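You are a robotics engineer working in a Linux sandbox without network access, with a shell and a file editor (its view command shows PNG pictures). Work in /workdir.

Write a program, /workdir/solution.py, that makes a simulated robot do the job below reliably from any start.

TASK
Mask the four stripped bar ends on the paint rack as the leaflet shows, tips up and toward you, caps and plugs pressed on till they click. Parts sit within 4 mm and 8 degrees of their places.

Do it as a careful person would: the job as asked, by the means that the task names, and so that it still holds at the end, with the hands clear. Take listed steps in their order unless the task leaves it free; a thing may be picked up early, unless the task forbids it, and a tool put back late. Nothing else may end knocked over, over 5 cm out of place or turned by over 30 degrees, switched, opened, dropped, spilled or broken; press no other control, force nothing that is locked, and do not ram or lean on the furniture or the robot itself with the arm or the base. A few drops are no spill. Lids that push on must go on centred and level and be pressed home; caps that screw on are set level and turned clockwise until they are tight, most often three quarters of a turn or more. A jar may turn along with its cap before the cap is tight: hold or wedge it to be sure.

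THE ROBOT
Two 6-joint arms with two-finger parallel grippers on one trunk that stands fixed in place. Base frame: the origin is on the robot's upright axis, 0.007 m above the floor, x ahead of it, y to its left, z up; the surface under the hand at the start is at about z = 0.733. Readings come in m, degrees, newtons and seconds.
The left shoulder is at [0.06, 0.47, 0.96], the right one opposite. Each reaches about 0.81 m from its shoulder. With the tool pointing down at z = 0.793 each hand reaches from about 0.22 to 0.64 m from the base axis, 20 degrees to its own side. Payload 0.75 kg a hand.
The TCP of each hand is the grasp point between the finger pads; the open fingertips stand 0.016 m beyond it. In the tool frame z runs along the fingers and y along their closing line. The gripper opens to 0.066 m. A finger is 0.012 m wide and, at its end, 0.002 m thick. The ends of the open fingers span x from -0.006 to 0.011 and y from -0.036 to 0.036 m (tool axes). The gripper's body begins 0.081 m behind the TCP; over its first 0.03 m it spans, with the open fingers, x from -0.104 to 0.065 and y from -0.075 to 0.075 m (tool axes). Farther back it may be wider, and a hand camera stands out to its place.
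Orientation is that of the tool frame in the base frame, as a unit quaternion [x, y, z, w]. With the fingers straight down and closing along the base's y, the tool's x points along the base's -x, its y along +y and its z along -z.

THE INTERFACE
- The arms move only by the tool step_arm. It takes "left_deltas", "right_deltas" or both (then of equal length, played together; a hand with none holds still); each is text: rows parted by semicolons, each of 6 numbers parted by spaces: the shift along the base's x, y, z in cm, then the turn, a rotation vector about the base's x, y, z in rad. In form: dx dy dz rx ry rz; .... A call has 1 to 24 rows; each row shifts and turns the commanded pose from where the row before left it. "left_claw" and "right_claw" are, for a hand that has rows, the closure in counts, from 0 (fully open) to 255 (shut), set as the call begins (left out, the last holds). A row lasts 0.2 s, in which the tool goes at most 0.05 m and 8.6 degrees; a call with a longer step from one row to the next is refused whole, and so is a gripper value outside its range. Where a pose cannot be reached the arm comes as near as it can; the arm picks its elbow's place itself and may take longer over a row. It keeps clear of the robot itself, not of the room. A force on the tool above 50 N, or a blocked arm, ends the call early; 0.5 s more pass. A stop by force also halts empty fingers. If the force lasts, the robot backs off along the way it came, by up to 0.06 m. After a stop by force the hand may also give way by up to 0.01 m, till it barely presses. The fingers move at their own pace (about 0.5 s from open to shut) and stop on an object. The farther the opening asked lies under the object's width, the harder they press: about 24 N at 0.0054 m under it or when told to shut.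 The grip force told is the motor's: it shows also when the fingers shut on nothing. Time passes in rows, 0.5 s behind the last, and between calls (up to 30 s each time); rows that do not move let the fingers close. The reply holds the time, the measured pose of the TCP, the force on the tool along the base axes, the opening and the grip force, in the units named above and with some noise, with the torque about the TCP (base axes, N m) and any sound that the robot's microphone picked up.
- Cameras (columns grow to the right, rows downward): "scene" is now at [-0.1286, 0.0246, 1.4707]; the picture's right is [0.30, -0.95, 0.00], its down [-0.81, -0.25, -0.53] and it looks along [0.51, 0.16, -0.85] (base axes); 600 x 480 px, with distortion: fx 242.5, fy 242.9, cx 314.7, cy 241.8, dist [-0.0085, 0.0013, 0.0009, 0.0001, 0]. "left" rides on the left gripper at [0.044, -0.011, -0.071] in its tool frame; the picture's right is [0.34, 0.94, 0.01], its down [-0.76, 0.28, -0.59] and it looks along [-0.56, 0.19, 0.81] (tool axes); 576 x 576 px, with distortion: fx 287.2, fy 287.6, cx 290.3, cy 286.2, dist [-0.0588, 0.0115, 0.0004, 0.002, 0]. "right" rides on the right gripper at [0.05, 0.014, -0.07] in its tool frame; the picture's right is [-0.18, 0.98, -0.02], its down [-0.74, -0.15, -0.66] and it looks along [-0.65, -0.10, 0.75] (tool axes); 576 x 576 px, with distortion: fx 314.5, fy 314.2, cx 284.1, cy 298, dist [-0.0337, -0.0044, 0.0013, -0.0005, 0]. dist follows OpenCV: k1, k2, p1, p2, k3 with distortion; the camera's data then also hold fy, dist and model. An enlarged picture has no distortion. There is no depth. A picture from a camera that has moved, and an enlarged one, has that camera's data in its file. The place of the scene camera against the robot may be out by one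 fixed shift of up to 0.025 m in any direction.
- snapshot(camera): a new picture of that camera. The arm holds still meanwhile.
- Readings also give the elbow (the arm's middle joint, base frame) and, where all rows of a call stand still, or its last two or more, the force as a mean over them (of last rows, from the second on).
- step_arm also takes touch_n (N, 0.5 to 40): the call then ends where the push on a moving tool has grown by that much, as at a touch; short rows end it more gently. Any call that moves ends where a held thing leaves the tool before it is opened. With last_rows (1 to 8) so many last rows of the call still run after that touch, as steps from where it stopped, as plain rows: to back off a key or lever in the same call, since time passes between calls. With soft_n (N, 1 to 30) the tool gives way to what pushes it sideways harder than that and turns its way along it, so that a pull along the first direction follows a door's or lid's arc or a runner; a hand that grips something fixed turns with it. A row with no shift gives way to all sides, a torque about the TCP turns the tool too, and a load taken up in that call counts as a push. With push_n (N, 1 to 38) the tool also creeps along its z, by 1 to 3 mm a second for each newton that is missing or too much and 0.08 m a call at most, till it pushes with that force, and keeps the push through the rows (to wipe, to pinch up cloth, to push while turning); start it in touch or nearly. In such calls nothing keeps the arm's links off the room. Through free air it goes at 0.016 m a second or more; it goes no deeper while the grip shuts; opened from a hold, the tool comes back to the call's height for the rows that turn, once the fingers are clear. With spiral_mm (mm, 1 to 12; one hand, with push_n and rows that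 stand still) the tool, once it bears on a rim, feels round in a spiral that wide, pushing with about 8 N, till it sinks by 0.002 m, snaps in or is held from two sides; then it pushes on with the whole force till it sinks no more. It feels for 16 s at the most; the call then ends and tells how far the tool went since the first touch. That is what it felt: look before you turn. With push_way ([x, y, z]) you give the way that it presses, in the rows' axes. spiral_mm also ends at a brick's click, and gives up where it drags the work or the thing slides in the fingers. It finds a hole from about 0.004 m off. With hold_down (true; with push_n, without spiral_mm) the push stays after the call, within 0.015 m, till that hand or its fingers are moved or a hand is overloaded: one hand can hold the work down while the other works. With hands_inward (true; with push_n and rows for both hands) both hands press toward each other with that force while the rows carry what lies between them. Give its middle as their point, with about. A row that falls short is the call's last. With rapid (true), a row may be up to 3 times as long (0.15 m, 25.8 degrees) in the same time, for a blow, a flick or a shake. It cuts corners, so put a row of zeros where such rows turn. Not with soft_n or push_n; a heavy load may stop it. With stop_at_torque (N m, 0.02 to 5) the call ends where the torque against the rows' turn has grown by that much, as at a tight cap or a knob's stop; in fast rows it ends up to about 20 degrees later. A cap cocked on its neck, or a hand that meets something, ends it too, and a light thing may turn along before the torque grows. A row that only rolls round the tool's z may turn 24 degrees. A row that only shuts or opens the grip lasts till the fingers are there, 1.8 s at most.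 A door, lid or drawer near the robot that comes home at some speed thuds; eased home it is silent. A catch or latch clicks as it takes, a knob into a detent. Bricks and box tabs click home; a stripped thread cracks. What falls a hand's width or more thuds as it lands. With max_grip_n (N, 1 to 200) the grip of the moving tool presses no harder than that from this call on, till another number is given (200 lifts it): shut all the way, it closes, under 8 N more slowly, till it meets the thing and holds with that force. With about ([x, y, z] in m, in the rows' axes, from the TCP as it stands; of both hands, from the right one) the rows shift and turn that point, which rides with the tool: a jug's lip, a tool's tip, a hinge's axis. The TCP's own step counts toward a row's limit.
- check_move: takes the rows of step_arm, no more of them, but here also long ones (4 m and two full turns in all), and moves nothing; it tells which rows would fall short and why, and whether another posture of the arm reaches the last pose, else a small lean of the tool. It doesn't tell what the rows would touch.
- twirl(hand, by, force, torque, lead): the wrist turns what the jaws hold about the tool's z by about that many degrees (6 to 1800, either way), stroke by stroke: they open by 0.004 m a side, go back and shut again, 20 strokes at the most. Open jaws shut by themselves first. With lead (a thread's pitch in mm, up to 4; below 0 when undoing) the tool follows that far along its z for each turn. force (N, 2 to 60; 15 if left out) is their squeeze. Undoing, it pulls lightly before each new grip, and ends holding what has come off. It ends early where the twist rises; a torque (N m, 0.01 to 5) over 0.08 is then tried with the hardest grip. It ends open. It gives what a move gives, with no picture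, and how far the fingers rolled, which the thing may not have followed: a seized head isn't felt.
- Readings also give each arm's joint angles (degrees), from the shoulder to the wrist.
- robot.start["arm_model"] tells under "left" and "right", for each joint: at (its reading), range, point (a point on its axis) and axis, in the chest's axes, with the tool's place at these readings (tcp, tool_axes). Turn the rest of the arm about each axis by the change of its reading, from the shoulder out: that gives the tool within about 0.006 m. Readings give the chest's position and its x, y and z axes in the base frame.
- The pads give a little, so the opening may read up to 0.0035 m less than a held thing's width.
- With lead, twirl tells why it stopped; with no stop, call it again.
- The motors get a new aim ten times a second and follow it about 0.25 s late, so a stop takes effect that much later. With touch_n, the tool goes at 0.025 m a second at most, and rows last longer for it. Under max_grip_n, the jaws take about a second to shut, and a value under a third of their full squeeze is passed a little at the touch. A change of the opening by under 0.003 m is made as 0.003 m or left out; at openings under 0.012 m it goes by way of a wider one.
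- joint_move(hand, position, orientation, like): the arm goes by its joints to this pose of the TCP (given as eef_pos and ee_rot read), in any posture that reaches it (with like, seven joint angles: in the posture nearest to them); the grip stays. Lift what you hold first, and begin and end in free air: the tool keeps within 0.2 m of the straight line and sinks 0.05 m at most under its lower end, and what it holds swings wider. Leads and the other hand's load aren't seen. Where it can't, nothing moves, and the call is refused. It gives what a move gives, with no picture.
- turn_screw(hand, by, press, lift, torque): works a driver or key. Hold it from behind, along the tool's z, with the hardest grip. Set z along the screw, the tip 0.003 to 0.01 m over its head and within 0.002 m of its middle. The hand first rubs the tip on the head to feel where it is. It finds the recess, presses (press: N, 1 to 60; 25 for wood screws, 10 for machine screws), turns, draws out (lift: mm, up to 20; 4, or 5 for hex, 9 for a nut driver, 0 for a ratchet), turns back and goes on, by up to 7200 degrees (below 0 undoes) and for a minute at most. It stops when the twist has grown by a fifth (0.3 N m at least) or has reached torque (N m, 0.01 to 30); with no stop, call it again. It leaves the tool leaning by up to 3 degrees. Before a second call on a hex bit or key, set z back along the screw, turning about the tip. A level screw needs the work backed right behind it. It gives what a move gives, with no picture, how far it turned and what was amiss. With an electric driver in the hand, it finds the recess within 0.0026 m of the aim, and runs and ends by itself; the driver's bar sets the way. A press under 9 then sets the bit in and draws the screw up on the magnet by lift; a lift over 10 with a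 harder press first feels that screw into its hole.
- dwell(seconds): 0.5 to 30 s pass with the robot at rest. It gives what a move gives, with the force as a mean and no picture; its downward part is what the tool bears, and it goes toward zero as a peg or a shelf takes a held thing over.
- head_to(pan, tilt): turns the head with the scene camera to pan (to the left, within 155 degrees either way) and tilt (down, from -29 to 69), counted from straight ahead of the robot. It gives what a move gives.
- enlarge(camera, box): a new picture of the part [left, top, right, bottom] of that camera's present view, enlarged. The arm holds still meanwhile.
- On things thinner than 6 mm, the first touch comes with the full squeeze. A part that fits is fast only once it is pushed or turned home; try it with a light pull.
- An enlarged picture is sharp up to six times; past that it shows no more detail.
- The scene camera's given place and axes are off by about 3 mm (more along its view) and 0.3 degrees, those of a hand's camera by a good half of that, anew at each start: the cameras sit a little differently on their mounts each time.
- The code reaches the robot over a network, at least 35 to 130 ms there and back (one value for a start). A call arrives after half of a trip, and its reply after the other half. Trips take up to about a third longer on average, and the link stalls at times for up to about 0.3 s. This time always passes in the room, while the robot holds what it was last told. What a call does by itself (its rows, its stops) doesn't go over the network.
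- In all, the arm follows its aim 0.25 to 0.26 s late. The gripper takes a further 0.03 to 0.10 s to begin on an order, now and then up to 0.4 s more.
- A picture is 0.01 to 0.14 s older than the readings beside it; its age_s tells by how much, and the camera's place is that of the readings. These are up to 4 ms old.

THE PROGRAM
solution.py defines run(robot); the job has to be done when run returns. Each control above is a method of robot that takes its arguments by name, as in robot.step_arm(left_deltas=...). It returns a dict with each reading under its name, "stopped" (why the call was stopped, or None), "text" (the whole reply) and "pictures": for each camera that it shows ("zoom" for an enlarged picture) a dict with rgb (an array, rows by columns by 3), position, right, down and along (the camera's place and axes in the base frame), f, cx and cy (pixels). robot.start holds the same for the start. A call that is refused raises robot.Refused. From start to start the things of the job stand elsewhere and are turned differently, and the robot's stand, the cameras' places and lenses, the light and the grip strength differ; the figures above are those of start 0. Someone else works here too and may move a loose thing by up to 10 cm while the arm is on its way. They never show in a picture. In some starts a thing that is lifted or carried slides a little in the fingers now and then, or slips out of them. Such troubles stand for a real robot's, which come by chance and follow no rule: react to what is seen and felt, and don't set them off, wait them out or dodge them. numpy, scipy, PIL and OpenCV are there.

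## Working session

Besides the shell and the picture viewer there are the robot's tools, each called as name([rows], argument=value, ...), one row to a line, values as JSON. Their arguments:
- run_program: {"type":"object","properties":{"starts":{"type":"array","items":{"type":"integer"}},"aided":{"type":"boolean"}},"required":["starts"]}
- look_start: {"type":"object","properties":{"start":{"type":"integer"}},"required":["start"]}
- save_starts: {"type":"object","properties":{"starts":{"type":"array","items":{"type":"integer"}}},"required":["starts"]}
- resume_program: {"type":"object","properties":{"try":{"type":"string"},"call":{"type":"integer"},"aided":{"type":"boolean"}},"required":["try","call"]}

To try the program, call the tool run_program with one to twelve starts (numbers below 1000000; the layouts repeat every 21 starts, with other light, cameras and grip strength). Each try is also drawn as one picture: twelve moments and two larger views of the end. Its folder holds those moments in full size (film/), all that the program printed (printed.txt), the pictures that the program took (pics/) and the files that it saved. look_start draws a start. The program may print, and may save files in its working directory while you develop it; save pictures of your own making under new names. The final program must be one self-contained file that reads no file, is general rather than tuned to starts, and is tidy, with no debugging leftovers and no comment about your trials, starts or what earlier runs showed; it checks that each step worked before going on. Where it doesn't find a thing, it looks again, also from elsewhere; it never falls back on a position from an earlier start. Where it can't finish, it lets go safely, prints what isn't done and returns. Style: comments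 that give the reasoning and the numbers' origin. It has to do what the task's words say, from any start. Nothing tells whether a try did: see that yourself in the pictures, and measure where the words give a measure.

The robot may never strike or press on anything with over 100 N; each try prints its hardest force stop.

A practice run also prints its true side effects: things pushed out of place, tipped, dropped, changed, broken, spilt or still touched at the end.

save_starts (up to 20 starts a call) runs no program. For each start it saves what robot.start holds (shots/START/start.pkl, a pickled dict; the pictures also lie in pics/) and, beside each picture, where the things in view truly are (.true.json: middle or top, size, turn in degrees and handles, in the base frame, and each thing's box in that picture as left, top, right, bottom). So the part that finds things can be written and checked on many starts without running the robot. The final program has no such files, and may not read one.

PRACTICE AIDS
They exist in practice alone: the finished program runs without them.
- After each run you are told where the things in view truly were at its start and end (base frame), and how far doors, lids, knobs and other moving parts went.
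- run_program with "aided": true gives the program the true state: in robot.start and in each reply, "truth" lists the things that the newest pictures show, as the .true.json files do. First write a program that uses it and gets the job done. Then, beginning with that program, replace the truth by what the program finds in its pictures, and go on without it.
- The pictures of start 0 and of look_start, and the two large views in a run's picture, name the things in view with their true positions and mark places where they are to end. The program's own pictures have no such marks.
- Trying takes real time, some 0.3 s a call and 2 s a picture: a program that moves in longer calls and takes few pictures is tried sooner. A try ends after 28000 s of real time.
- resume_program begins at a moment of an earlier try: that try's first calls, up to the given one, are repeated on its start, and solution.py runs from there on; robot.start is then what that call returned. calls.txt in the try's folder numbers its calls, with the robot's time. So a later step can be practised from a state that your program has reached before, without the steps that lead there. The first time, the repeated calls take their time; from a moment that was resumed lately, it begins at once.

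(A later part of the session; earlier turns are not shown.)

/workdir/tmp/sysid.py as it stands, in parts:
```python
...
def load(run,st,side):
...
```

```bash
cd /workdir && cat dev/trace.py tools/build.py tools/snap.py tools/log.sh tools/lib.py tools/mont.py; ls tmp; ls shots | head -50; cat tmp/x1.py; ls runs/015_start3 | head -30; du -sh runs; df -h . | tail -1
```

```text
# ================================================================ development tracing
import pickle as _pk, time as _tm, traceback as _tb
np.set_printoptions(suppress=True, linewidth=220)
class _D: n=0; job=None; depth=0; clock=0; log=[]
def say(*a): print('%4d %6.1f '%(_D.n,_D.clock)+'  '*_D.depth,*a,file=open('say.txt','a'))
def _nm(t): return '%s%d'%(t.kind,(t.slot.start-56)//6%4)
def _tw(t): return '%s %s'%((t[:3]/MM).round(1),(t[3:]/DEG).round(1))
def _s(a):
    if isinstance(a,Thing): return _nm(a)
    if isinstance(a,Arm): return a.side
    if isinstance(a,Carry): return 'carry(%s %.1f pitch %.0f from %s to %s)'%(a.side,a.cost,np.degrees(np.arctan2(-a.held[0,2],-a.held[2,2])),a.start[:3,3].round(3),a.end[:3,3].round(3)) if a.side else 'none'
    if isinstance(a,(tuple,list)): return '('+','.join(_s(x) for x in a)+')'
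    if isinstance(a,np.ndarray): return str(a[:3,3].round(4)) if a.shape==(4,4) else str(a.round(3)) if a.size<7 else '..'
    if isinstance(a,float): return '%.4g'%a
    if isinstance(a,(Picture,dict)): return '.'
    return str(a)
class _Robot:
    def __init__(s,r): s._r=r; s.start=r.start; s.Refused=r.Refused
    def __getattr__(s,name):
        def f(**k):
            r=getattr(s._r,name)(**k);_D.n+=1;_D.clock=r.get('clock',_D.clock);_D.log.append((name,k,{a:b for a,b in r.items() if a not in('pictures','truth')}))
            if 'truth' in r: _D.truth=r['truth']
            if name=='step_arm':
                ex=[l for l in r['text'].split('\n') if not l.startswith(('left_','right_','clock','chest','head','truth')) and 'joints allow a turn' not in l]
                if ex or r['stopped']: say('!!',r['stopped'],ex)
            return r
        return f
def _wrap(cls,name,after=None,quiet=False):
    if not hasattr(cls,name): return
    f=getattr(cls,name)
    def g(self,*a,**k):
        if not quiet: say(name,*[_s(x) for x in a])
        _D.depth+=not quiet;n0=_D.n;t0=_tm.process_time()
        try: r=f(self,*a,**k)
        except Mishap as e:
            if not hasattr(e,'said'): e.said=1;say('MISHAP',e)
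            raise
        finally: _D.depth-=not quiet
        if after: after(self,r,a,k,_D.n-n0,_tm.process_time()-t0)
        return r
    setattr(cls,name,g)
def _overlay(W,p,seen,tag=''):
    im=(255*(p.rgb/255.)**.75).astype(np.uint8)
    for t in W.known():
        if any(c[0] is t for c in p.covers):
            for u in p.outline(t.shape,W.expected(p,t)[0],t)[1]: cv2.circle(im,tuple(int(a) for a in u*16),10 if p.camera=='scene' else 18,(0,255,0) if t in seen else (255,0,255),-1,cv2.LINE_AA,4)
    cv2.imwrite('o%04d%s.jpg'%(_D.n,tag),im[:,:,::-1],[cv2.IMWRITE_JPEG_QUALITY,88])
_obs=World.observe
def _observe(W,p,things):
    x0=W.x.copy();seen=_obs(W,p,things);miss=[_nm(t) for t in things if t not in seen and W.in_view(p,t) is not None]
    say('see',p.camera,' '.join('%s:%.0f/%.0f'%(_nm(t),s.quality*100,(s.misfit(W.expected(p,t)[0])**2).sum()) for t,s in seen.items()),'MISS '+','.join(miss) if miss else '',*(['wob',_tw(W.x[W.WOBBLE[p.camera]])] if p.camera!='scene' else []),*['| %s moved %s'%(_nm(t),_tw((W.x-x0)[t.slot])) for t in seen if t.hand or np.abs((W.x-x0)[t.slot][:3]).max()>.7*MM and _D.n>45])
    _overlay(W,p,seen);return seen
World.observe=_observe
def _F(a): return 'F %s w %.1f/%.1f'%(np.array(a.reply[a.side+'_ft_force']),a.opening/MM,a.reply[a.side+'_gripper_force'])
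_wrap(Arm,'settle',lambda s,r,a,k,n,t:say('settle',n,_tw(twist_between(a[0],s.tool)),'q',(s.q/DEG).round()),True)
_wrap(Arm,'line',lambda s,r,a,k,n,t:say('line',a[0][:3,3].round(4),_tw(twist_between(a[0],s.tool)),_F(s)),True)
_wrap(Arm,'grip',lambda s,r,a,k,n,t:say('grip %.1f'%(a[0]/MM),_F(s)),True)
_wrap(Job,'travel',lambda s,r,a,k,n,t:say('travel',a[0].side,a[1][:3,3].round(3),_tw(twist_between(a[1],a[0].tool)),'q',(a[0].q/DEG).round(),'cpu %.1f'%t),True)
for _n in('pick','set_down','mount','press','get_to_know','overview','take_stock','square_up','clear_way'): _wrap(Job,_n)
_wrap(Job,'next_carry',lambda s,r,a,k,n,t:say('PLAN',_s(r),'cpu %.1f'%t),True)
_wrap(Job,'get_to_know',lambda s,r,a,k,n,t:say('known',len(s.world.known()),'off',(s.world.x[:12]/DEG).round(2),'sd',(np.sqrt(np.diag(s.world.P))[:12]/DEG).round(2),'z %.4f k %.4f'%(s.world.table,s.world.scale)) or cv2.imwrite('clutter.png',np.vstack([s.clutter.bare[::-1,::-1]*255,np.uint8(np.sqrt(s.clutter.height[::-1,::-1]/.3)*255)])),True)
_init=Job.__init__
def _ji(s,r): _D.job=s;_init(s,r)
Job.__init__=_ji
def _snap(J):
    W=J.world;return dict(n=_D.n,x=W.x.copy(),P=W.P.copy(),mounts=W.mounts,joints=dict(W.joints),opening=dict(W.opening),last=dict(W.last_look),things=[{k:v for k,v in t.__dict__.items() if k!='shape'} for t in W.things],clutter=J.clutter.__dict__,wide={k:v for k,v in J.wide.__dict__.items() if k not in('rgb','smooth','covers')},arms={h:dict({k:v for k,v in a.__dict__.items() if k not in('robot','world','reply','lens')},lens={k:(np.zeros((576,576,0)) if k=='rgb' else v) for k,v in a.lens.items()}) for h,a in J.arms.items()},clock=_D.clock)
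def _restore(S,robot):
    J=Job.__new__(Job);W=World.__new__(World);_D.job=J;J.robot=robot;J.world=W;W.x,W.P,W.mounts,W.joints,W.opening,W.last_look=[S[k] for k in('x','P','mounts','joints','opening','last')];W.things=[]
    for d in S['things']: t=Thing(d['kind'],d['slot']);t.__dict__.update(d);W.things.append(t)
    W.rack,W.holder=W.things[:2];J.clutter=Clutter.__new__(Clutter);J.clutter.__dict__.update(S['clutter']);J.wide=Picture.__new__(Picture);J.wide.__dict__.update(S['wide']);J.arms={}
    for h in SIDES:
        class R: start=dict(robot.start if robot else {},pictures={h:S['arms'][h]['lens']})
        a=J.arms[h]=Arm(R,W,h);a.robot=robot;a.__dict__.update(S['arms'][h])
    if hasattr(J,'fresh'): J.fresh()
    _D.n=S['n'];return J
_nc=Job.next_carry
def _next(J,*a,**k):
    if J.robot: _pk.dump(_snap(J),open('s%04d.pkl'%_D.n,'wb'))
    return _nc(J,*a,**k)
Job.next_carry=_next
_run=run
def run(robot):
    robot=_Robot(robot);t0=_tm.time()
    try:
        if RESUME:
            cv2.setNumThreads(1);J=_restore(_pk.load(open(RESUME,'rb')),robot);J.world.read(robot.start);J.get_to_know=lambda:None;(experiment if 'experiment' in globals() else Job.run)(J)
        else: _run(robot)
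    except Exception: say(_tb.format_exc());print(_tb.format_exc()[-300:])
    finally:
        if _D.job and _D.job.clutter: _pk.dump(_snap(_D.job),open('s%04d.pkl'%_D.n,'wb'))
        _pk.dump(_D.log,open('log.pkl','wb'));say('END cpu %.0f real %.0f'%(_tm.process_time(),_tm.time()-t0))
import sys,glob
# build.py final | dev [snapshot.pkl|-] [experiment.py]
s=''.join(open(f).read() for f in sorted(glob.glob('/workdir/src/*.py')));a=sys.argv[1:]+['-','-']
if a[0]!='final':
    s+=open('/workdir/dev/trace.py').read()+'RESUME=%r\n'%(None if a[1]=='-' else '/workdir/'+a[1])
    if a[2:] and a[2]!='-': s+=open(a[2]).read()
compile(s,'s','exec');open('/workdir/solution.py','w').write(s);print(s.count('\n'),'lines')
import sys,pickle,glob;sys.path.insert(0,'/workdir/tools')
def dev():
    g={'RESUME':None}
    for f in sorted(glob.glob('/workdir/src/*.py'))+['/workdir/dev/trace.py']: exec(compile(open(f).read(),f,'exec'),g)
    g['say']=print
    g['snap']=lambda f:g['_restore'](pickle.load(open('/workdir/runs/'+f,'rb')),None)
    g['nm']=g['_nm'];g['G']=g
    return {k:v for k,v in g.items() if not k.startswith('__')}
#!/bin/bash
# log.sh run [from] [to] [width]
grep -v '^  File\|^    [a-zA-Z~^]\|^   *[~^]' /workdir/runs/$1/say.txt | awk -v a=${2:-0} -v b=${3:-99999} '($1+0>=a && $1+0<=b) || $1!~/^[0-9]/' | sed 's/  */ /g;s/\[ /[/g;s/ \]/]/g' | cut -c1-${4:-170}
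import sys,glob; sys.path[:0]=['/workdir/tools','/workdir/dev']
def src(*names):
    g={}
    for f in sorted(glob.glob('/workdir/src/*.py')):
        if not names or f.split('/')[-1][0] in names[0]: exec(compile(open(f).read(),f,'exec'),g)
    return {k:v for k,v in g.items() if not k.startswith('__')}
import sys, cv2, numpy as np
# usage: mont.py out cols scale files...
out=sys.argv[1]; cols=int(sys.argv[2]); sc=float(sys.argv[3]); fs=sys.argv[4:]
ims=[]
for f in fs:
    im=cv2.imread(f); im=cv2.resize(im,None,fx=sc,fy=sc,interpolation=cv2.INTER_AREA if sc<1 else cv2.INTER_CUBIC)
    cv2.putText(im,f.split('/')[-1][:-4],(3,14),0,0.5,(0,255,255),1); ims.append(im)
H=max(i.shape[0] for i in ims); W=max(i.shape[1] for i in ims)
rows=(len(ims)+cols-1)//cols
M=np.zeros((H*rows,W*cols,3),np.uint8)
for k,i in enumerate(ims): M[k//cols*H:k//cols*H+i.shape[0],k%cols*W:k%cols*W+i.shape[1]]=i
cv2.imwrite(out,M)
a.png
b.png
c.py
f2.py
f3.py
m.png
s1.py
s2.py
s3.py
s4.py
sysid.py
sysid2.py
t1.py
v.py
x1.py
0
1
10
11
12
13
14
15
16
17
18
19
2
3
4
5
6
7
8
9
def experiment(J):
    W=J.world;a=J.arms['right'];t=J.mounted('cap',1)
    for opt in ({},{'soft_n':30}):
        top=apply(W.pose(t),EZ*CAP_HEIGHT*W.scale*MM);tip=np.array([10,0,15.7])*MM
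        R=rot(EZ*heading(top-SHOULDERS['right']))@rot(EY*(180-30)*DEG);T=frame(top-R@tip,R)
        J.travel(a,shifted(T,EZ*.02),.012);a.line(shifted(T,EZ*.004));a.line(T,strain=STILL);q=a.q;r=a.robot
        class P:
            def step_arm(s,**k): return r.step_arm(**k,**opt)
        a.robot=P()
        try:
          for F in range(4,42,4):
            a.follow([q],strain=a.pushing(-EZ*F,tip));say('press',F,((apply(a.tool,tip)-top)/MM).round(1),_F(a),((a.lead)/DEG).round(1),_tw(twist_between(a.tool,arm_pose('right',a.q+a.lead-friction(a.q)[1])[0])))
          a.relax()
        except Mishap as e: say(e)
        a.robot=r
        a.line(shifted(T,EZ*.03),opening=.04);J.look(a,('cap',W.pose(t)))
calls.txt
film
film.png
log.pkl
o0497.jpg
o0510.jpg
pics
printed.txt
s0510.pkl
say.txt
solution.py
352M	runs
/dev/vda        252G  2.1G   80G   3% /
```

View /workdir/runs/015_start3/film.png

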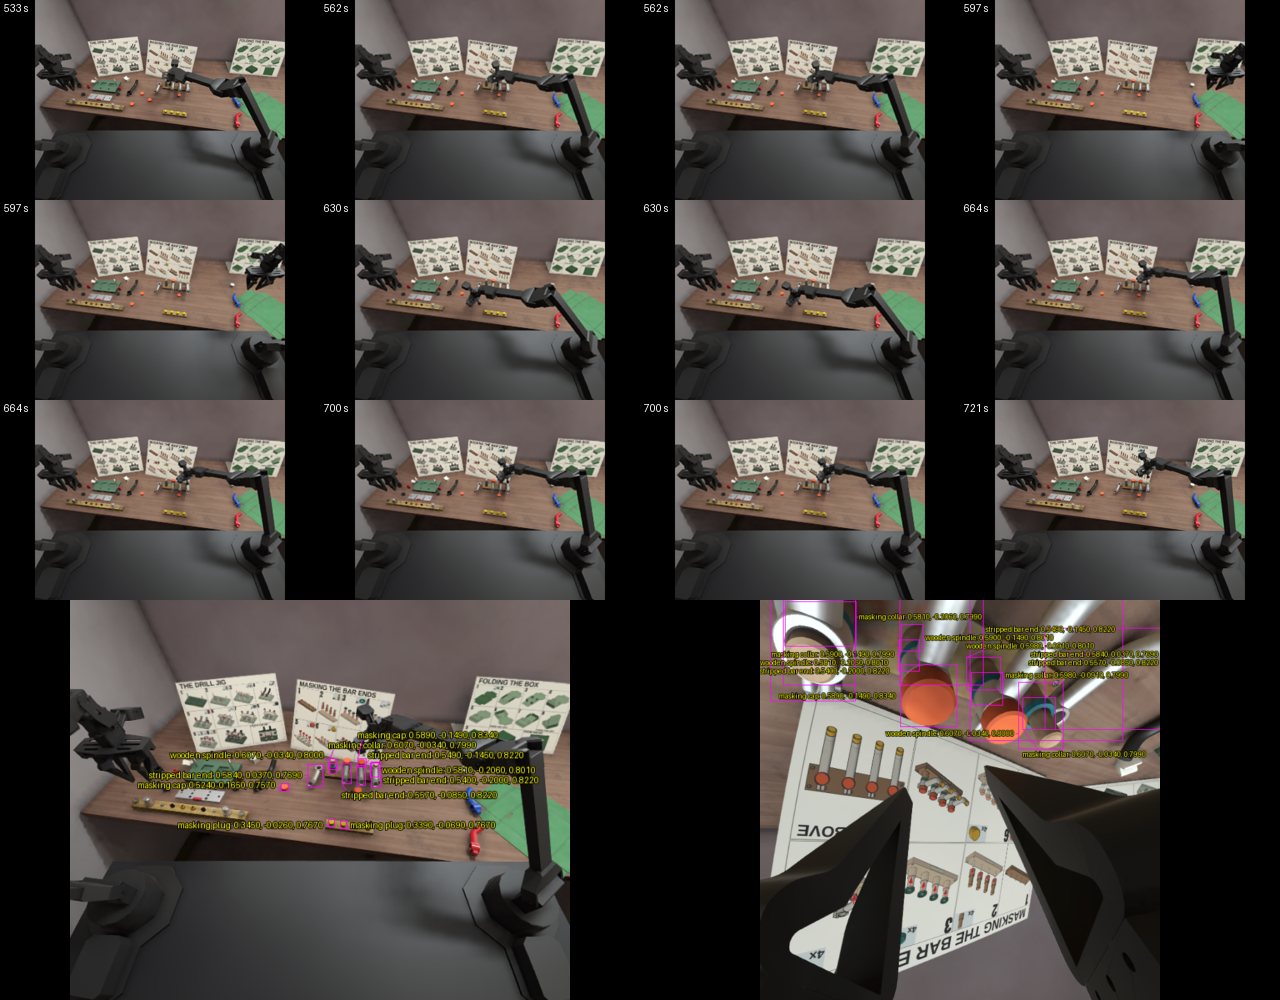

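```bash
cd /workdir && ls shots/0 shots/0/pics; python - <<'E'
import json
d=json.load(open('shots/0/pics/000_scene.true.json'))
print(type(d)); 
for e in (d if isinstance(d,list) else d.get('things',d))[:18]: print(e)
E
tools/log.sh 011_start3 34 75
```

```text
shots/0:
pics
start.pkl

shots/0/pics:
000_left.json
000_left.png
000_left.true.json
000_right.json
000_right.png
000_right.true.json
000_scene.json
000_scene.png
000_scene.true.json
<class 'dict'>
{'name': 'wooden spindle', 'centre': [0.477, 0.197, 0.77], 'size': [0.029, 0.029, 0.074], 'yaw': -17.0, 'tilt': 0, 'foot_top_z': [0.733, 0.807], 'box': [311, 189, 318, 206]}
{'name': 'masking collar', 'centre': [0.247, 0.393, 0.738], 'size': [0.034, 0.034, 0.009], 'yaw': 27.0, 'tilt': 0, 'foot_top_z': [0.733, 0.742], 'box': [238, 233, 248, 242]}
{'name': 'stripped bar end', 'centre': [0.471, 0.433, 0.755], 'size': [0.092, 0.034, 0.135], 'yaw': -172.0, 'tilt': 51, 'foot_top_z': [0.676, 0.833], 'box': [248, 175, 266, 202]}
{'name': 'wooden spindle', 'centre': [0.535, 0.507, 0.77], 'size': [0.029, 0.029, 0.074], 'yaw': -45.0, 'tilt': 0, 'foot_top_z': [0.733, 0.807], 'box': [244, 166, 252, 179]}
{'name': 'masking collar', 'centre': [0.309, -0.102, 0.738], 'size': [0.034, 0.034, 0.009], 'yaw': -66.0, 'tilt': 0, 'foot_top_z': [0.733, 0.742], 'box': [380, 255, 390, 265]}
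{'name': 'stripped bar end', 'centre': [0.479, 0.366, 0.755], 'size': [0.092, 0.034, 0.135], 'yaw': -163.0, 'tilt': 51, 'foot_top_z': [0.676, 0.833], 'box': [268, 177, 280, 204]}
{'name': 'wooden spindle', 'centre': [0.462, 0.096, 0.77], 'size': [0.029, 0.029, 0.074], 'yaw': 179.0, 'tilt': 0, 'foot_top_z': [0.733, 0.807], 'box': [335, 197, 344, 215]}
{'name': 'masking collar', 'centre': [0.421, 0.221, 0.738], 'size': [0.034, 0.034, 0.009], 'yaw': 52.0, 'tilt': 0, 'foot_top_z': [0.733, 0.742], 'box': [300, 207, 309, 216]}
{'name': 'stripped bar end', 'centre': [0.318, 0.243, 0.755], 'size': [0.092, 0.034, 0.135], 'yaw': -107.0, 'tilt': 51, 'foot_top_z': [0.676, 0.833], 'box': [272, 219, 308, 241]}
{'name': 'wooden spindle', 'centre': [0.34, -0.053, 0.77], 'size': [0.029, 0.029, 0.074], 'yaw': -74.0, 'tilt': 0, 'foot_top_z': [0.733, 0.807], 'box': [368, 235, 380, 252]}
{'name': 'masking collar', 'centre': [0.396, -0.133, 0.738], 'size': [0.034, 0.034, 0.009], 'yaw': -38.0, 'tilt': 0, 'foot_top_z': [0.733, 0.742], 'box': [393, 237, 403, 245]}
{'name': 'stripped bar end', 'centre': [0.52, -0.068, 0.755], 'size': [0.092, 0.034, 0.135], 'yaw': 174.0, 'tilt': 51, 'foot_top_z': [0.676, 0.833], 'box': [378, 194, 393, 222]}
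{'name': 'masking cap', 'centre': [0.273, 0.47, 0.741], 'size': [0.034, 0.034, 0.016], 'yaw': 168.0, 'tilt': 0, 'foot_top_z': [0.733, 0.749], 'box': [221, 221, 232, 232]}
{'name': 'masking plug', 'centre': [0.576, 0.023, 0.752], 'size': [0.023, 0.023, 0.028], 'yaw': -91.0, 'tilt': 0, 'foot_top_z': [0.738, 0.766], 'box': [361, 188, 368, 195]}
{'name': 'masking cap', 'centre': [0.289, -0.011, 0.741], 'size': [0.034, 0.034, 0.016], 'yaw': 15.0, 'tilt': 0, 'foot_top_z': [0.733, 0.749], 'box': [352, 252, 363, 262]}
{'name': 'masking plug', 'centre': [0.53, 0.012, 0.752], 'size': [0.023, 0.023, 0.028], 'yaw': 173.0, 'tilt': 0, 'foot_top_z': [0.738, 0.766], 'box': [362, 196, 369, 204]}
<run_path>.Mishap: no way to carry the collar
```

save_starts(starts=[105,106,107,108,109,110,111,112,113,114,115,116,117,118,119,120,121,122,123,124])

```text
shots/105: start.pkl, pics/000_scene.true.json, pics/000_right.true.json, pics/000_left.true.json
shots/106: start.pkl, pics/000_scene.true.json, pics/000_right.true.json, pics/000_left.true.json
shots/107: start.pkl, pics/000_scene.true.json, pics/000_right.true.json, pics/000_left.true.json
shots/108: start.pkl, pics/000_scene.true.json, pics/000_right.true.json, pics/000_left.true.json
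shots/109: start.pkl, pics/000_scene.true.json, pics/000_right.true.json, pics/000_left.true.json
shots/110: start.pkl, pics/000_scene.true.json, pics/000_right.true.json, pics/000_left.true.json
shots/111: start.pkl, pics/000_scene.true.json, pics/000_right.true.json, pics/000_left.true.json
shots/112: start.pkl, pics/000_scene.true.json, pics/000_right.true.json, pics/000_left.true.json
shots/113: start.pkl, pics/000_scene.true.json, pics/000_right.true.json, pics/000_left.true.json
shots/114: start.pkl, pics/000_scene.true.json, pics/000_right.true.json, pics/000_left.true.json
shots/115: start.pkl, pics/000_scene.true.json, pics/000_right.true.json, pics/000_left.true.json
shots/116: start.pkl, pics/000_scene.true.json, pics/000_right.true.json, pics/000_left.true.json
shots/117: start.pkl, pics/000_scene.true.json, pics/000_right.true.json, pics/000_left.true.json
shots/118: start.pkl, pics/000_scene.true.json, pics/000_right.true.json, pics/000_left.true.json
shots/119: start.pkl, pics/000_scene.true.json, pics/000_right.true.json, pics/000_left.true.json
shots/120: start.pkl, pics/000_scene.true.json, pics/000_right.true.json, pics/000_left.true.json
shots/121: start.pkl, pics/000_scene.true.json, pics/000_right.true.json, pics/000_left.true.json
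shots/122: start.pkl, pics/000_scene.true.json, pics/000_right.true.json, pics/000_left.true.json
shots/123: start.pkl, pics/000_scene.true.json, pics/000_right.true.json, pics/000_left.true.json
shots/124: start.pkl, pics/000_scene.true.json, pics/000_right.true.json, pics/000_left.true.json
```

save_starts(starts=[126,127,128,129,130,131,132,133,134,135,136,137,138,139,140,141,142,143,144,145])

```text
shots/126: start.pkl, pics/000_scene.true.json, pics/000_right.true.json, pics/000_left.true.json
shots/127: start.pkl, pics/000_scene.true.json, pics/000_right.true.json, pics/000_left.true.json
shots/128: start.pkl, pics/000_scene.true.json, pics/000_right.true.json, pics/000_left.true.json
shots/129: start.pkl, pics/000_scene.true.json, pics/000_right.true.json, pics/000_left.true.json
shots/130: start.pkl, pics/000_scene.true.json, pics/000_right.true.json, pics/000_left.true.json
shots/131: start.pkl, pics/000_scene.true.json, pics/000_right.true.json, pics/000_left.true.json
shots/132: start.pkl, pics/000_scene.true.json, pics/000_right.true.json, pics/000_left.true.json
shots/133: start.pkl, pics/000_scene.true.json, pics/000_right.true.json, pics/000_left.true.json
shots/134: start.pkl, pics/000_scene.true.json, pics/000_right.true.json, pics/000_left.true.json
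shots/135: start.pkl, pics/000_scene.true.json, pics/000_right.true.json, pics/000_left.true.json
shots/136: start.pkl, pics/000_scene.true.json, pics/000_right.true.json, pics/000_left.true.json
shots/137: start.pkl, pics/000_scene.true.json, pics/000_right.true.json, pics/000_left.true.json
shots/138: start.pkl, pics/000_scene.true.json, pics/000_right.true.json, pics/000_left.true.json
shots/139: start.pkl, pics/000_scene.true.json, pics/000_right.true.json, pics/000_left.true.json
shots/140: start.pkl, pics/000_scene.true.json, pics/000_right.true.json, pics/000_left.true.json
shots/141: start.pkl, pics/000_scene.true.json, pics/000_right.true.json, pics/000_left.true.json
shots/142: start.pkl, pics/000_scene.true.json, pics/000_right.true.json, pics/000_left.true.json
shots/143: start.pkl, pics/000_scene.true.json, pics/000_right.true.json, pics/000_left.true.json
shots/144: start.pkl, pics/000_scene.true.json, pics/000_right.true.json, pics/000_left.true.json
shots/145: start.pkl, pics/000_scene.true.json, pics/000_right.true.json, pics/000_left.true.json
```

```bash
cd /workdir && python - <<'E'
import json,glob,collections,numpy as np
C=collections.Counter();pos={}
for s in sorted(int(x.split('/')[1]) for x in glob.glob('shots/*')):
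    d=json.load(open('shots/%d/pics/000_scene.true.json'%s))
    if s==0: print(d.keys())
    pos[s]=[(e['name'],e['centre'],e.get('yaw')) for e in d['things']]
    for e in d['things']: C[e['name'],e.get('tilt')]+=1
print(C)
for a,b in((0,105),(0,126),(3,108),(3,129)):
    print(a,b)
    for x,y in list(zip(pos[a],pos[b]))[:8]: print('  ',x,y[1:])
P=np.array([p[1] for s in pos for p in pos[s]]);print(P.min(0),P.max(0))
E
```

```text
dict_keys(['time_s', 'things'])
Counter({('wooden spindle', 0): 240, ('masking collar', 0): 240, ('stripped bar end', 51): 240, ('masking cap', 0): 120, ('masking plug', 0): 120})
0 105
   ('wooden spindle', [0.477, 0.197, 0.77], -17.0) ([0.477, 0.197, 0.77], -17.0)
   ('masking collar', [0.247, 0.393, 0.738], 27.0) ([0.247, 0.393, 0.738], 27.0)
   ('stripped bar end', [0.471, 0.433, 0.755], -172.0) ([0.471, 0.433, 0.755], -172.0)
   ('wooden spindle', [0.535, 0.507, 0.77], -45.0) ([0.535, 0.507, 0.77], -45.0)
   ('masking collar', [0.309, -0.102, 0.738], -66.0) ([0.309, -0.102, 0.738], -66.0)
   ('stripped bar end', [0.479, 0.366, 0.755], -163.0) ([0.479, 0.366, 0.755], -163.0)
   ('wooden spindle', [0.462, 0.096, 0.77], 179.0) ([0.462, 0.096, 0.77], 179.0)
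   ('masking collar', [0.421, 0.221, 0.738], 52.0) ([0.421, 0.221, 0.738], 52.0)
0 126
   ('wooden spindle', [0.477, 0.197, 0.77], -17.0) ([0.477, 0.197, 0.77], -17.0)
   ('masking collar', [0.247, 0.393, 0.738], 27.0) ([0.247, 0.393, 0.738], 27.0)
   ('stripped bar end', [0.471, 0.433, 0.755], -172.0) ([0.471, 0.433, 0.755], -172.0)
   ('wooden spindle', [0.535, 0.507, 0.77], -45.0) ([0.535, 0.507, 0.77], -45.0)
   ('masking collar', [0.309, -0.102, 0.738], -66.0) ([0.309, -0.102, 0.738], -66.0)
   ('stripped bar end', [0.479, 0.366, 0.755], -163.0) ([0.479, 0.366, 0.755], -163.0)
   ('wooden spindle', [0.462, 0.096, 0.77], 179.0) ([0.462, 0.096, 0.77], 179.0)
   ('masking collar', [0.421, 0.221, 0.738], 52.0) ([0.421, 0.221, 0.738], 52.0)
3 108
   ('wooden spindle', [0.352, 0.179, 0.784], -127.0) ([0.352, 0.179, 0.784], -127.0)
   ('masking collar', [0.418, -0.23, 0.754], 101.0) ([0.418, -0.23, 0.754], 101.0)
   ('stripped bar end', [0.593, 0.113, 0.769], 178.0) ([0.593, 0.113, 0.769], 178.0)
   ('wooden spindle', [0.496, -0.209, 0.784], 159.0) ([0.496, -0.209, 0.784], 159.0)
   ('masking collar', [0.495, -0.028, 0.754], -85.0) ([0.495, -0.028, 0.754], -85.0)
   ('stripped bar end', [0.584, 0.037, 0.769], 164.0) ([0.584, 0.037, 0.769], 164.0)
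   ('wooden spindle', [0.449, -0.447, 0.784], 128.0) ([0.449, -0.447, 0.784], 128.0)
   ('masking collar', [0.361, -0.317, 0.754], -163.0) ([0.361, -0.317, 0.754], -163.0)
3 129
   ('wooden spindle', [0.352, 0.179, 0.784], -127.0) ([0.352, 0.179, 0.784], -127.0)
   ('masking collar', [0.418, -0.23, 0.754], 101.0) ([0.418, -0.23, 0.754], 101.0)
   ('stripped bar end', [0.593, 0.113, 0.769], 178.0) ([0.593, 0.113, 0.769], 178.0)
   ('wooden spindle', [0.496, -0.209, 0.784], 159.0) ([0.496, -0.209, 0.784], 159.0)
   ('masking collar', [0.495, -0.028, 0.754], -85.0) ([0.495, -0.028, 0.754], -85.0)
   ('stripped bar end', [0.584, 0.037, 0.769], 164.0) ([0.584, 0.037, 0.769], 164.0)
   ('wooden spindle', [0.449, -0.447, 0.784], 128.0) ([0.449, -0.447, 0.784], 128.0)
   ('masking collar', [0.361, -0.317, 0.754], -163.0) ([0.361, -0.317, 0.754], -163.0)
[ 0.242 -0.447  0.738] [0.702 0.507 0.786]
```

```bash
cd /workdir && tools/log.sh 012_start3 290 345 200; ls data data/survey3 | head -30
```

```text
 290 398.7 slide 12.5 F=0 [1.4 0.8 0.] [0.5 -0.4 0.1] F [5.3 5. 4.6] w 19.8/20.7 lead [0.02 0.99 0.72 0.04 -0.07 0.04]
 291 399.9 slide 7.6 F=0 [0.4 -0.2 0.] [0.2 -0.1 -0.2] F [-11. -8.6 0.8] w 19.8/21.2 lead [-0. 1.26 0.02 0.12 0.26 -0.27]
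 292 401.1 slide 3.9 F=0 [1. 0.3 0.] [0.5 -0.3 -0.4] F [-6. -3.8 3.] w 19.8/20.6 lead [0.01 1.45 -0.2 0.04 0.34 -0.6]
 293 402.3 slide 0.8 F=0 [0.7 0.3 0.] [0.3 -0.1 0.] F [-18.2 -13.1 1.7] w 19.8/21.1 lead [0.01 1.4 -0.09 -0.01 0.33 -0.09]
 294 403.5 slide 0.8 F=0 [0.9 0.3 0.] [0.3 -0.1 0.1] F [4.2 3.4 2.8] w 19.8/21.3 lead [0.02 0.94 0.69 -0.03 -0.23 0.04]
 295 404.6 slide -1.5 F=3 [-0.4 0.1 -0.] [0.1 -0.1 0.2] F [11.7 11.2 7.6] w 19.8/20.9 lead [-0.11 0.94 0.15 0.24 0.17 -0.18]
 297 405.8 see right rack2:98/1 spindle3:96/0 spindle0:95/1 cap3:57/1 spindle2:81/5 MISS bar2 wob [-0.1 -0.2 0.4] [-0. 0.1 0.1]
 298 408.0 grip 30.7 F [8.1 6.4 1.5] w 30.8/0.1
 299 410.4 line [0.5435 -0.1424 0.8721] [1.9 0.3 2.4] [0.4 -0.4 -0.2] F [-2.7 -2.8 -9.2] w 30.8/0.1
 300 410.4 see right collar1:86/0 collar3:87/0 spindle0:87/0 rack2:93/1 spindle2:76/4 spindle1:72/0 cap3:59/1 bar2:51/1 spindle3:97/0 wob [0.2 0.1 0.4] [-0. 0.1 0.1]
 300 410.4 PLAN (bar3,carry(right 1.1 pitch 8 from [0.532 -0.376 0.75] to [0.583 -0.207 0.802]),0) cpu 0.2
 300 410.4 pick right bar3 carry(right 1.1 pitch 8 from [0.532 -0.376 0.75] to [0.583 -0.207 0.802])
 301 414.6 travel right [0.488 -0.363 0.816] [1.4 -0.6 0.6] [-0.4 -0.1 0.2] q [16. 26. 104. -8. 43. 38.] cpu 0.0
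 302 414.6 see right bar3:68/1 wob [0.2 -0. 0.2] [-0. -0. 0.]
 303 416.5 line [0.4872 -0.3627 0.8057] [-0.7 -0.3 0.6] [0.1 0. -0.] F [4.4 1.7 5.6] w 30.8/0.1
 303 416.5 settle 0 [-0.7 -0.3 0.6] [0.1 0. -0.] q [16. 27. 105. -7. 41. 38.]
 304 418.9 line [0.4872 -0.3627 0.7717] [0. -0.9 -0.8] [0.3 -0. -0.3] F [4.1 1.5 4.9] w 30.8/0.2
 304 418.9 settle 0 [0. -0.9 0.2] [0.3 -0. -0.3] q [16. 31. 105. -8. 36. 39.]
 305 420.1 grip 12.7 F [-4.9 -1.2 4.9] w 19.6/20.6
 306 422.4 line [0.487 -0.3637 0.8158] [-0.3 -0.6 -0.7] [-0.2 0.2 -0.] F [-4. -1.3 -9.6] w 19.6/21.4
 307 422.4 see right bar3:64/0 wob [0.2 -0. 0.1] [-0. -0. 0.] | bar3 moved [-0.1 0.3 -0.3] [0.4 0.1 -0.4]
 307 422.4 mount right bar3 carry(right 1.1 pitch 8 from [0.532 -0.376 0.75] to [0.583 -0.207 0.802]) 0
 308 426.4 travel right [0.538 -0.201 0.873] [0. -1.5 -1.1] [0. 0.2 -0.4] q [31. 40. 66. -5. 68. 42.] cpu 0.0
 309 426.4 see right collar1:86/1 spindle0:90/1 bar3:60/1 cap3:63/3 rack2:94/1 bar2:78/8 spindle2:77/3 wob [0.6 0.1 0.4] [-0. 0.1 0.1] | bar3 moved [0.2 0. -0.3] [-0. 0. -0.]
 310 428.4 line [0.5382 -0.2007 0.8631] [0. 0.6 1.5] [0.1 -0.1 0.1] F [5.2 2.1 4.5] w 19.6/21.0
 310 428.4 settle 0 [0. 0.6 1.5] [0.1 -0.1 0.1] q [31. 40. 67. -5. 66. 42.]
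 311 428.4 see right collar1:86/1 spindle0:89/0 bar2:77/4 cap3:62/4 bar3:60/0 spindle2:84/2 wob [0.7 -0. 0.5] [-0. 0.2 0.1] | bar3 moved [0.1 0. -0.1] [0. 0. -0.]
 315 433.3 settle 4 [-0.5 0.2 -0.7] [-0.1 0.3 -0.2] q [31. 41. 68. -5. 65. 42.]
 316 434.5 slide 27.5 F=0 [0.3 0.7 0.] [-0.2 0.3 0.3] F [-10.6 -5.6 0.5] w 19.6/20.6 lead [-0.01 0.92 0.02 -0.09 0.06 0.3]
 317 435.7 slide 24.0 F=0 [0.3 0.7 0.] [-0.4 0.4 0.3] F [0.1 -1. 4.6] w 19.6/21.0 lead [-0.02 1.12 -0.01 -0.03 0.03 0.39]
 318 436.9 slide 19.5 F=0 [-0.5 0.1 0.] [-0.2 0.2 0.3] F [3.6 2. 5.3] w 19.6/21.2 lead [0.02 0.94 0.55 -0.14 -0.48 0.44]
 319 438.1 slide 14.0 F=0 [-1.2 -0.1 -0.] [-0.1 -0.1 0.5] F [6.9 3.8 4.1] w 19.6/21.0 lead [-0.02 0.91 0.39 -0.09 -0.31 0.45]
 320 439.2 slide 7.0 F=0 [-0.7 -0.1 0.] [-0.2 0.1 0.5] F [-6.4 -3. 2.9] w 19.6/20.8 lead [0.02 1.02 0.07 -0.09 -0.25 0.59]
 321 440.4 slide 2.4 F=0 [0.2 0.6 0.] [-0.1 -0.1 0.4] F [1.5 1.6 4.1] w 19.6/21.3 lead [-0.02 1.26 0.03 0.04 -0.11 0.44]
 322 441.6 slide 1.1 F=0 [0.4 0.7 0.] [-0.1 -0.1 0.3] F [-1.7 0. 6.6] w 19.6/21.2 lead [-0.01 1.39 0.02 -0.01 -0.14 0.35]
 323 442.8 slide 0.1 F=0 [0.2 0.8 0.] [0. -0.2 0.4] F [9.3 6.7 7.4] w 19.6/21.0 lead [-0.01 0.95 0.5 -0.12 -0.16 0.41]
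 325 444.0 see right cap3:62/2 collar1:85/8 spindle1:77/1 spindle0:93/1 bar3:48/29 bar2:83/13 wob [0.3 0.1 0.6] [-0.1 0.3 0.1] | bar3 moved [-0.1 -0.1 0.3] [-0. 0.1 0.1]
 326 445.9 grip 30.7 F [4.5 2.1 2.2] w 30.8/0.0
 327 448.3 line [0.5377 -0.2003 0.8732] [-0.3 -1.7 0.] [-0.3 -0.2 -0.3] F [-2.6 -1.4 -7.5] w 30.8/0.0
 328 448.3 see right bar3:51/1 cap3:63/2 bar2:77/1 spindle1:74/4 rack2:97/2 spindle0:93/1 wob [0.5 0.2 0.6] [-0.1 0.2 0.1]
 328 448.3 PLAN (bar0,carry(left 4.1 pitch -24 from [0.637 0.111 0.75] to [0.38 0.15 0.75]),None) cpu 0.6
 328 448.3 pick left bar0 carry(left 4.1 pitch -24 from [0.637 0.111 0.75] to [0.38 0.15 0.75])
 329 453.9 travel right [0.3 -0.45 1.06] [0.9 0.5 2.8] [0.2 -0.2 0.3] q [5. -23. 112. 0. 90. 4.] cpu 0.0
 331 463.3 travel left [0.581 0.113 0.813] [0.1 -0.9 -4.5] [0.1 -0.2 0.] q [-39. 55. 54. 19. 53. 133.] cpu 0.0
 332 463.3 see left bar1:57/4 bar0:65/1 wob [0.1 -0.1 0.1] [0. 0. 0.] | bar0 moved [-1. 0.1 -0.] [-0. -0. -0.]
 333 465.0 line [0.5802 0.1127 0.8028] [-0. -0. -0.3] [-0.1 0.2 0.] F [-0.8 -0.6 3.8] w 31.0/0.1
 333 465.0 settle 0 [-0. -0. -0.3] [-0.1 0.2 0.] q [-39. 55. 55. 19. 52. 133.]
 334 467.4 line [0.5802 0.1127 0.7688] [0.7 0.9 0.4] [0.2 0.1 0.] F [4.9 -4.2 4.7] w 31.0/0.2
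 336 469.8 settle 2 [-0.2 0.4 -0.2] [-0.1 0.3 0.1] q [-39. 58. 55. 20. 49. 132.]
 337 471.5 grip 12.7 F [-7.9 5.8 1.8] w 19.6/21.0
 338 473.9 line [0.5799 0.1125 0.8132] [-0.4 0.3 -1.1] [-0.1 0.2 0.2] F [-3.2 1.5 -8.6] w 19.6/21.1
 339 473.9 see left bar1:58/5 bar0:57/0 spindle3:95/1 wob [-0. -0.1 0.2] [0. 0. -0.] | bar0 moved [0.6 -0. -0.4] [-0.6 0.5 -0.4]
 339 473.9 set_down left bar0 carry(left 4.1 pitch -24 from [0.637 0.111 0.75] to [0.38 0.15 0.75])
 340 478.6 travel left [0.352 0.102 0.793] [0.7 -0.3 2.2] [0.4 -0.3 -0.3] q [-61. 44. 77. 23. 73. 50.] cpu 0.1
 341 478.6 see left bar0:52/1 cap1:79/2 cap0:76/1 plug3:94/2 wob [0.3 0.1 -0.4] [-0. 0. -0.] | bar0 moved [0. -0.1 -0.] [0.2 0. 0.1]
 342 480.7 line [0.3521 0.1015 0.7721] [0.3 0.3 -1.] [0.1 0. 0.1] F [-0.9 -0.8 3.5] w 19.6/20.7
 342 480.7 settle 0 [0.3 0.3 -0.] [0.1 0. 0.1] q [-60. 47. 77. 22. 70. 50.]
 343 482.4 line [0.3521 0.1015 0.7681] [0.8 0.4 -0.1] [0. -0.2 -0.1] F [2.9 -4.7 5.8] w 19.6/21.3
 344 483.5 grip 30.7 F [-0.1 0.6 3.] w 30.8/0.0
 345 485.9 line [0.3521 0.1017 0.8128] [1. -1.6 3.1] [-0.6 -0.3 0.] F [-0.2 0.7 -6.5] w 30.8/0.3
 345 485.9 PLAN (bar0,carry(right 1.8 pitch 32 from [0.381 0.15 0.75] to [0.6 -0.092 0.802]),2) cpu 0.1
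 345 485.9 pick right bar0 carry(right 1.8 pitch 32 from [0.381 0.15 0.75] to [0.6 -0.092 0.802])
<run_path>.Mishap: no way to carry the bar

data:
cal4
cal7
geo4
survey0
survey1
survey2
survey3
survey4
survey5
survey6
survey7
survey8
survey9

data/survey3:
000_left.json
000_left.png
000_right.json
000_right.png
000_scene.json
000_scene.png
003_scene.json
003_scene.png
004_zoom.json
004_zoom.png
005_zoom.json
005_zoom.png
006_zoom.json
006_zoom.png
```

```bash
cd /workdir && tools/log.sh 014_start3 377 440 190 | grep -v "stops so far" | head -70; sed -n '/^def experiment/,$p' runs/014_start3/solution.py
```

```text
 377 0.0 PLAN carry(right 1.7 pitch 40 from [0.46 0.096 0.749] to [0.6 -0.092 0.824])
 377 0.0 pick right cap1 carry(right 1.7 pitch 40 from [0.46 0.096 0.749] to [0.6 -0.092 0.824])
 378 537.9 travel right [0.458 0.093 0.816] [-0.8 -2.1 -3.2] [-0.4 0.3 0.1] q [54. 56. 56. 9. 29. -13.] cpu 0.0
 379 537.9 see right cap1:71/3 cap2:88/0 wob [-0.2 -0. -0.3] [0. 0. 0.]
 380 539.6 line [0.4578 0.0932 0.8064] [0.1 0.5 2.3] [-0. 0.1 0.] F [-13.1 -16.6 4.1] w 40.8/0.0
 380 539.6 settle 0 [0.1 0.5 2.3] [-0. 0.1 0.] q [54. 57. 55. 9. 29. -13.]
 381 542.0 line [0.4578 0.0932 0.7724] [0.9 -0.1 1.2] [0.2 -0.2 -0.2] F [-11.3 -14.6 5.3] w 40.8/0.0
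 383 544.3 settle 2 [0.7 -0.6 -0.3] [-0. -0.2 -0.1] q [54. 61. 55. 10. 25. -14.]
 384 545.3 grip 27.7 F [-9.2 -12.2 4.3] w 29.6/6.1
 385 547.7 line [0.4581 0.0926 0.8161] [-0.8 0.2 -0.8] [-0. 0.2 0.2] F [6.9 9.4 -7.2] w 29.4/5.7
 386 547.7 see right cap1:68/0 wob [-0.2 -0. -0.2] [0. 0. 0.] | cap1 moved [0. -0.1 0.4] [-0.2 0.3 0.2]
 386 547.7 mount right cap1 carry(right 1.7 pitch 40 from [0.46 0.096 0.749] to [0.6 -0.092 0.824]) 2
 387 551.2 travel right [0.597 -0.093 0.873] [0.9 -0.3 -0.7] [0.2 0. -0.3] q [38. 44. 67. -21. 32. 32.] cpu 0.0
 388 551.2 see right bar1:82/0 collar0:79/2 spindle3:85/1 cap1:68/0 bar0:77/2 spindle0:73/12 collar1:84/10 wob [0.3 -0. 0.] [-0.1 0.1 0.1] | cap1 moved [-0.1 -0.1 0.2] [0. 0. -0.] | bar0 mov
 389 553.1 line [0.5957 -0.0933 0.8634] [0.5 -0.4 -0.1] [0. 0.2 -0.3] F [4.7 1.9 6.1] w 30.0/6.9
 389 553.1 settle 0 [0.5 -0.4 -0.1] [0. 0.2 -0.3] q [39. 45. 68. -24. 31. 35.]
 390 553.1 see right cap1:77/1 collar0:78/1 spindle3:87/2 bar0:81/3 spindle0:69/7 wob [0.4 -0. 0.2] [-0. 0.1 0.2] | cap1 moved [0.1 0. -0.2] [0. 0.1 -0.]
 393 556.8 settle 3 [0. -0.4 -0.3] [-0.1 0.6 0.1] q [39. 45. 68. -24. 30. 34.]
 394 558.0 slide 7.7 F=0 [0. -0.7 -0.] [-0.3 0.6 0.1] F [-2.4 -2.1 5.1] w 30.0/6.5 lead [-0.01 1.18 -0.05 0.24 -0.25 -0.14]
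 395 559.2 slide 3.9 F=0 [-1.2 0.1 -0.] [0.2 0.2 0.6] F [7.3 5.9 2.9] w 30.0/6.8 lead [0. 0.98 0.1 -0.35 0.14 0.52]
 396 560.3 slide 3.3 F=0 [0.1 0.2 -0.] [0.3 -0.2 0.3] F [4.7 3.4 5.4] w 30.0/7.1 lead [0.16 1.36 -0.01 -0.28 -0. 0.35]
 397 561.5 slide 3.0 F=0 [-0.1 0.3 -0.] [0.2 -0.2 0.4] F [2. 1.9 2.] w 30.0/6.8 lead [0.01 0.9 0.04 0.09 0.46 0.24]
 399 562.7 see right collar0:75/3 cap1:78/1 bar0:75/10 wob [0.2 0. -0.1] [-0. 0. 0.1] | cap1 moved [0.1 0. -0.2] [0. 0.1 -0.]
 400 564.0 grip 40.7 F [-0.4 -0.8 3.7] w 41.2/0.0
 401 566.0 line [0.5961 -0.0933 0.8763] [-0.3 -0. -2.] [0.2 0. -0.1] F [-1.7 -1.1 -8.3] w 41.2/0.0
 402 566.0 see right cap1:74/1 collar0:79/2 bar0:78/5 spindle3:85/2 collar1:84/11 wob [0.1 0.2 -0.2] [0. 0.1 0.1] | cap1 moved [-0.2 0.1 2.3] [-0.3 0.1 -0.]
 403 568.5 travel right [0.601 -0.091 0.879] [-0.5 0.2 -0.] [0.1 0. 0.1] q [35. 49. 52. 0. 48. -0.] cpu 0.0
 404 570.3 line [0.6005 -0.0911 0.8634] [-0.3 -0.5 0.8] [-0.3 0.2 0.2] F [2.5 2.5 4.7] w 0.0/11.9
 412 579.7 settle 8 [-1.8 -0.9 -0.9] [-0. 0.2 0.2] q [35. 50. 54. 0. 46. -0.]
 413 581.3 line [0.6005 -0.0911 0.8594] [0.3 0.1 0.4] [-0.1 -0.1 0.2] F [-21.1 -14.4 1.7] w 0.0/11.9
 414 582.6 press 2 [0.7 -0.5 -0.] F [-9.3 -7. 5.2] w 0.0/12.0 [0.01 0.96 -0.06 0.2 0.03 -0.09]
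 415 583.8 press 4 [0.2 -1. -0.1] F [-4.8 -3.5 6.2] w 0.0/12.0 [-0. 0.95 0.05 0.05 -0.3 -0.04]
 416 584.9 press 6 [0.1 -1.5 -0.2] F [7.5 4. 10.7] w 0.0/12.4 [-0.01 1. -0.06 0.16 -0.03 -0.04]
 417 586.1 press 8 [-0.3 -2.1 -0.2] F [12.9 8.9 12.1] w 0.0/12.0 [-0.05 1.07 -0.17 0.28 -0.06 -0.14]
 418 587.3 !! None ['heard: snap']
 418 587.3 press 10 [-1.7 -2.7 -0.9] F [1.3 1.1 11.6] w 0.0/11.8 [-0.05 1. -0.07 0.11 -0.42 -0.01]
 420 590.6 line [0.6005 -0.0911 0.8894] [-0.8 -0.8 -3.5] [-0.5 0.3 -0.] F [-3.2 -1.7 -8.2] w 40.0/0.1
 421 590.6 see right collar0:84/3 cap1:67/9 spindle3:82/3 bar0:80/10 collar1:90/19 wob [0. -0. 0.2] [0. 0. 0.] | cap1 moved [-1.1 -0.3 0.4] [0. -0.1 0.2]
 421 590.6 pick left cap0 carry(left 2.4 pitch 0 from [0.42 0.228 0.749] to [0.41 0.09 0.749])
 422 596.9 travel right [0.3 -0.45 1.059] [1.9 0.9 4.6] [-0.1 -1. 0.1] q [5. -23. 112. -0. 90. 5.] cpu 0.0
 423 601.1 travel left [0.423 0.226 0.814] [-1.4 -0.3 -2.6] [0.2 0.6 0.1] q [-34. 29. 98. -0. 54. -4.] cpu 0.0
 424 601.1 see left cap0:62/6 wob [0. 0.2 -0.] [0. -0.1 -0.]
 425 603.0 line [0.423 0.2259 0.8037] [1.2 1.4 -0.8] [0.1 -0. 0.] F [1.3 -0.9 5.] w 40.8/0.0
 425 603.0 settle 0 [1.2 1.4 -0.8] [0.1 -0. 0.] q [-34. 30. 98. 0. 52. -4.]
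 426 605.3 line [0.423 0.2259 0.7697] [-0.1 -0.4 1.3] [0.1 -0.1 -0.1] F [3.2 -2.5 5.1] w 40.8/0.0
 427 606.5 settle 1 [0.3 -0.6 -0.1] [-0.1 -0.2 -0.1] q [-34. 35. 98. -0. 47. -4.]
 428 607.5 grip 27.7 F [-3.3 3.1 5.3] w 29.8/5.7
 429 609.9 line [0.4237 0.2251 0.8136] [-0.2 0.9 -0.3] [0.2 -0. 0.1] F [-3. 1.5 -8.8] w 29.8/5.4
 430 609.9 see left cap2:82/1 cap0:55/1 wob [0.1 0.5 0.2] [-0. -0.1 0.1] | cap0 moved [-0.1 -0.1 0.6] [0.9 0.7 -0.]
 430 609.9 set_down left cap0 carry(left 2.4 pitch 0 from [0.42 0.228 0.749] to [0.41 0.09 0.749])
 431 612.8 travel left [0.412 0.087 0.794] [-1. -0.6 -1.4] [0. 0.3 0.2] q [-47. 45. 72. -0. 63. 3.] cpu 0.0
 432 612.8 see left cap0:55/1 wob [0. 0.2 0.1] [-0. -0. 0.] | cap0 moved [-0. -0. 0.1] [0.3 0. -0.]
 433 614.8 line [0.4124 0.0866 0.7735] [-0.2 1.5 -0.2] [0.3 0.2 -0.2] F [0.4 0.7 3.8] w 29.8/5.7
 433 614.8 settle 0 [-0.2 1.5 0.8] [0.3 0.2 -0.2] q [-48. 46. 74. 1. 59. 2.]
 434 616.4 line [0.4124 0.0866 0.7695] [1.7 -2.6 1.] [-0.7 -0.4 -0.1] F [-1.8 0.9 2.6] w 29.8/6.0
 435 617.4 grip 40.7 F [-10.5 12. 3.1] w 40.8/0.1
 436 619.8 line [0.4137 0.0843 0.815] [-0.5 1.2 1.1] [0.1 0.1 0.1] F [-1. 2.6 -7.5] w 40.8/0.0
 436 619.8 PLAN carry(right 1.3 pitch 32 from [0.412 0.087 0.749] to [0.591 -0.149 0.823])
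 436 619.8 pick right cap0 carry(right 1.3 pitch 32 from [0.412 0.087 0.749] to [0.591 -0.149 0.823])
 437 624.5 travel left [0.3 0.45 1.059] [0.8 -0.3 1.9] [-0.1 -0.4 -0.1] q [-5. -22. 112. -0. 90. -5.] cpu 0.0
 438 630.0 travel right [0.411 0.085 0.817] [-1.4 -1.3 -4.6] [-0.7 0.6 -0.2] q [57. 52. 60. 2. 37. -4.] cpu 0.0
 439 630.0 see right cap0:68/2 wob [-0. -0. 0.] [0. -0. 0.]
 440 631.6 line [0.4112 0.0853 0.8066] [-0.7 0.5 1.1] [-0. 0. -0.1] F [-10.7 -12.7 3.9] w 40.0/0.0
 440 631.6 settle 0 [-0.7 0.5 1.1] [-0. 0. -0.1] q [57. 53. 60. 2. 36. -4.]
def experiment(J):
    W=J.world
    for b in W.known('bar'):
        if b.seat is not None: W.loosen(b.slot,spread(.3,2))
    kind='cap';a=J.arms['right']
    for n in (2,1):
        room=Room(W,J.clutter);P=Planner(room,kind);seat=J.seat(kind,n);en=P.stations(room,seat,J.way_off(kind,seat))
        c,t=min(((P.carry(P.stations(Room(W,J.clutter,t),W.pose(t)),en),t) for t in W.known(kind) if t.seat is None),key=lambda e:e[0].cost)
        if not c.side:
            t=max((t for t in W.known(kind) if t.seat is None),key=lambda t:W.pose(t)[1,3]);R=Room(W,J.clutter,t)
            c=P.by_way_of_table(R,P.stations(R,W.pose(t)),en);J.pick(J.arms[c.side],t,c);J.set_down(J.arms[c.side],t,c);c=P.carry(P.stations(R,W.pose(t)),en)
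        say('PLAN',_s(c))
        J.pick(J.arms[c.side],t,c);J.mount(J.arms[c.side],t,c,n)
        top=apply(W.pose(t),EZ*CAP_HEIGHT*W.scale*MM);tip=np.array([10,0,15.7])*MM
        R=rot(EZ*heading(top-SHOULDERS['right']))@rot(EY*(180-30)*DEG);T=frame(top-R@tip,R)
        J.travel(a,shifted(T,EZ*.02),0.);a.line(shifted(T,EZ*.004));a.settle(shifted(T,EZ*.003),tip,EZ,1*MM,2*MM);a.line(T,strain=STILL)
        for F in range(2,42,2):
            a.follow([a.q],strain=a.pushing(-EZ*F,tip));say('press',F,((apply(a.tool,tip)-top)/MM).round(1),_F(a),((a.lead-a.strain)/DEG).round(2))
            if 'snap' in a.reply['text'] or 'click' in a.reply['text']: break
        a.relax();a.line(shifted(T,EZ*.03),opening=.04);J.look(a,('cap',W.pose(t)))
```

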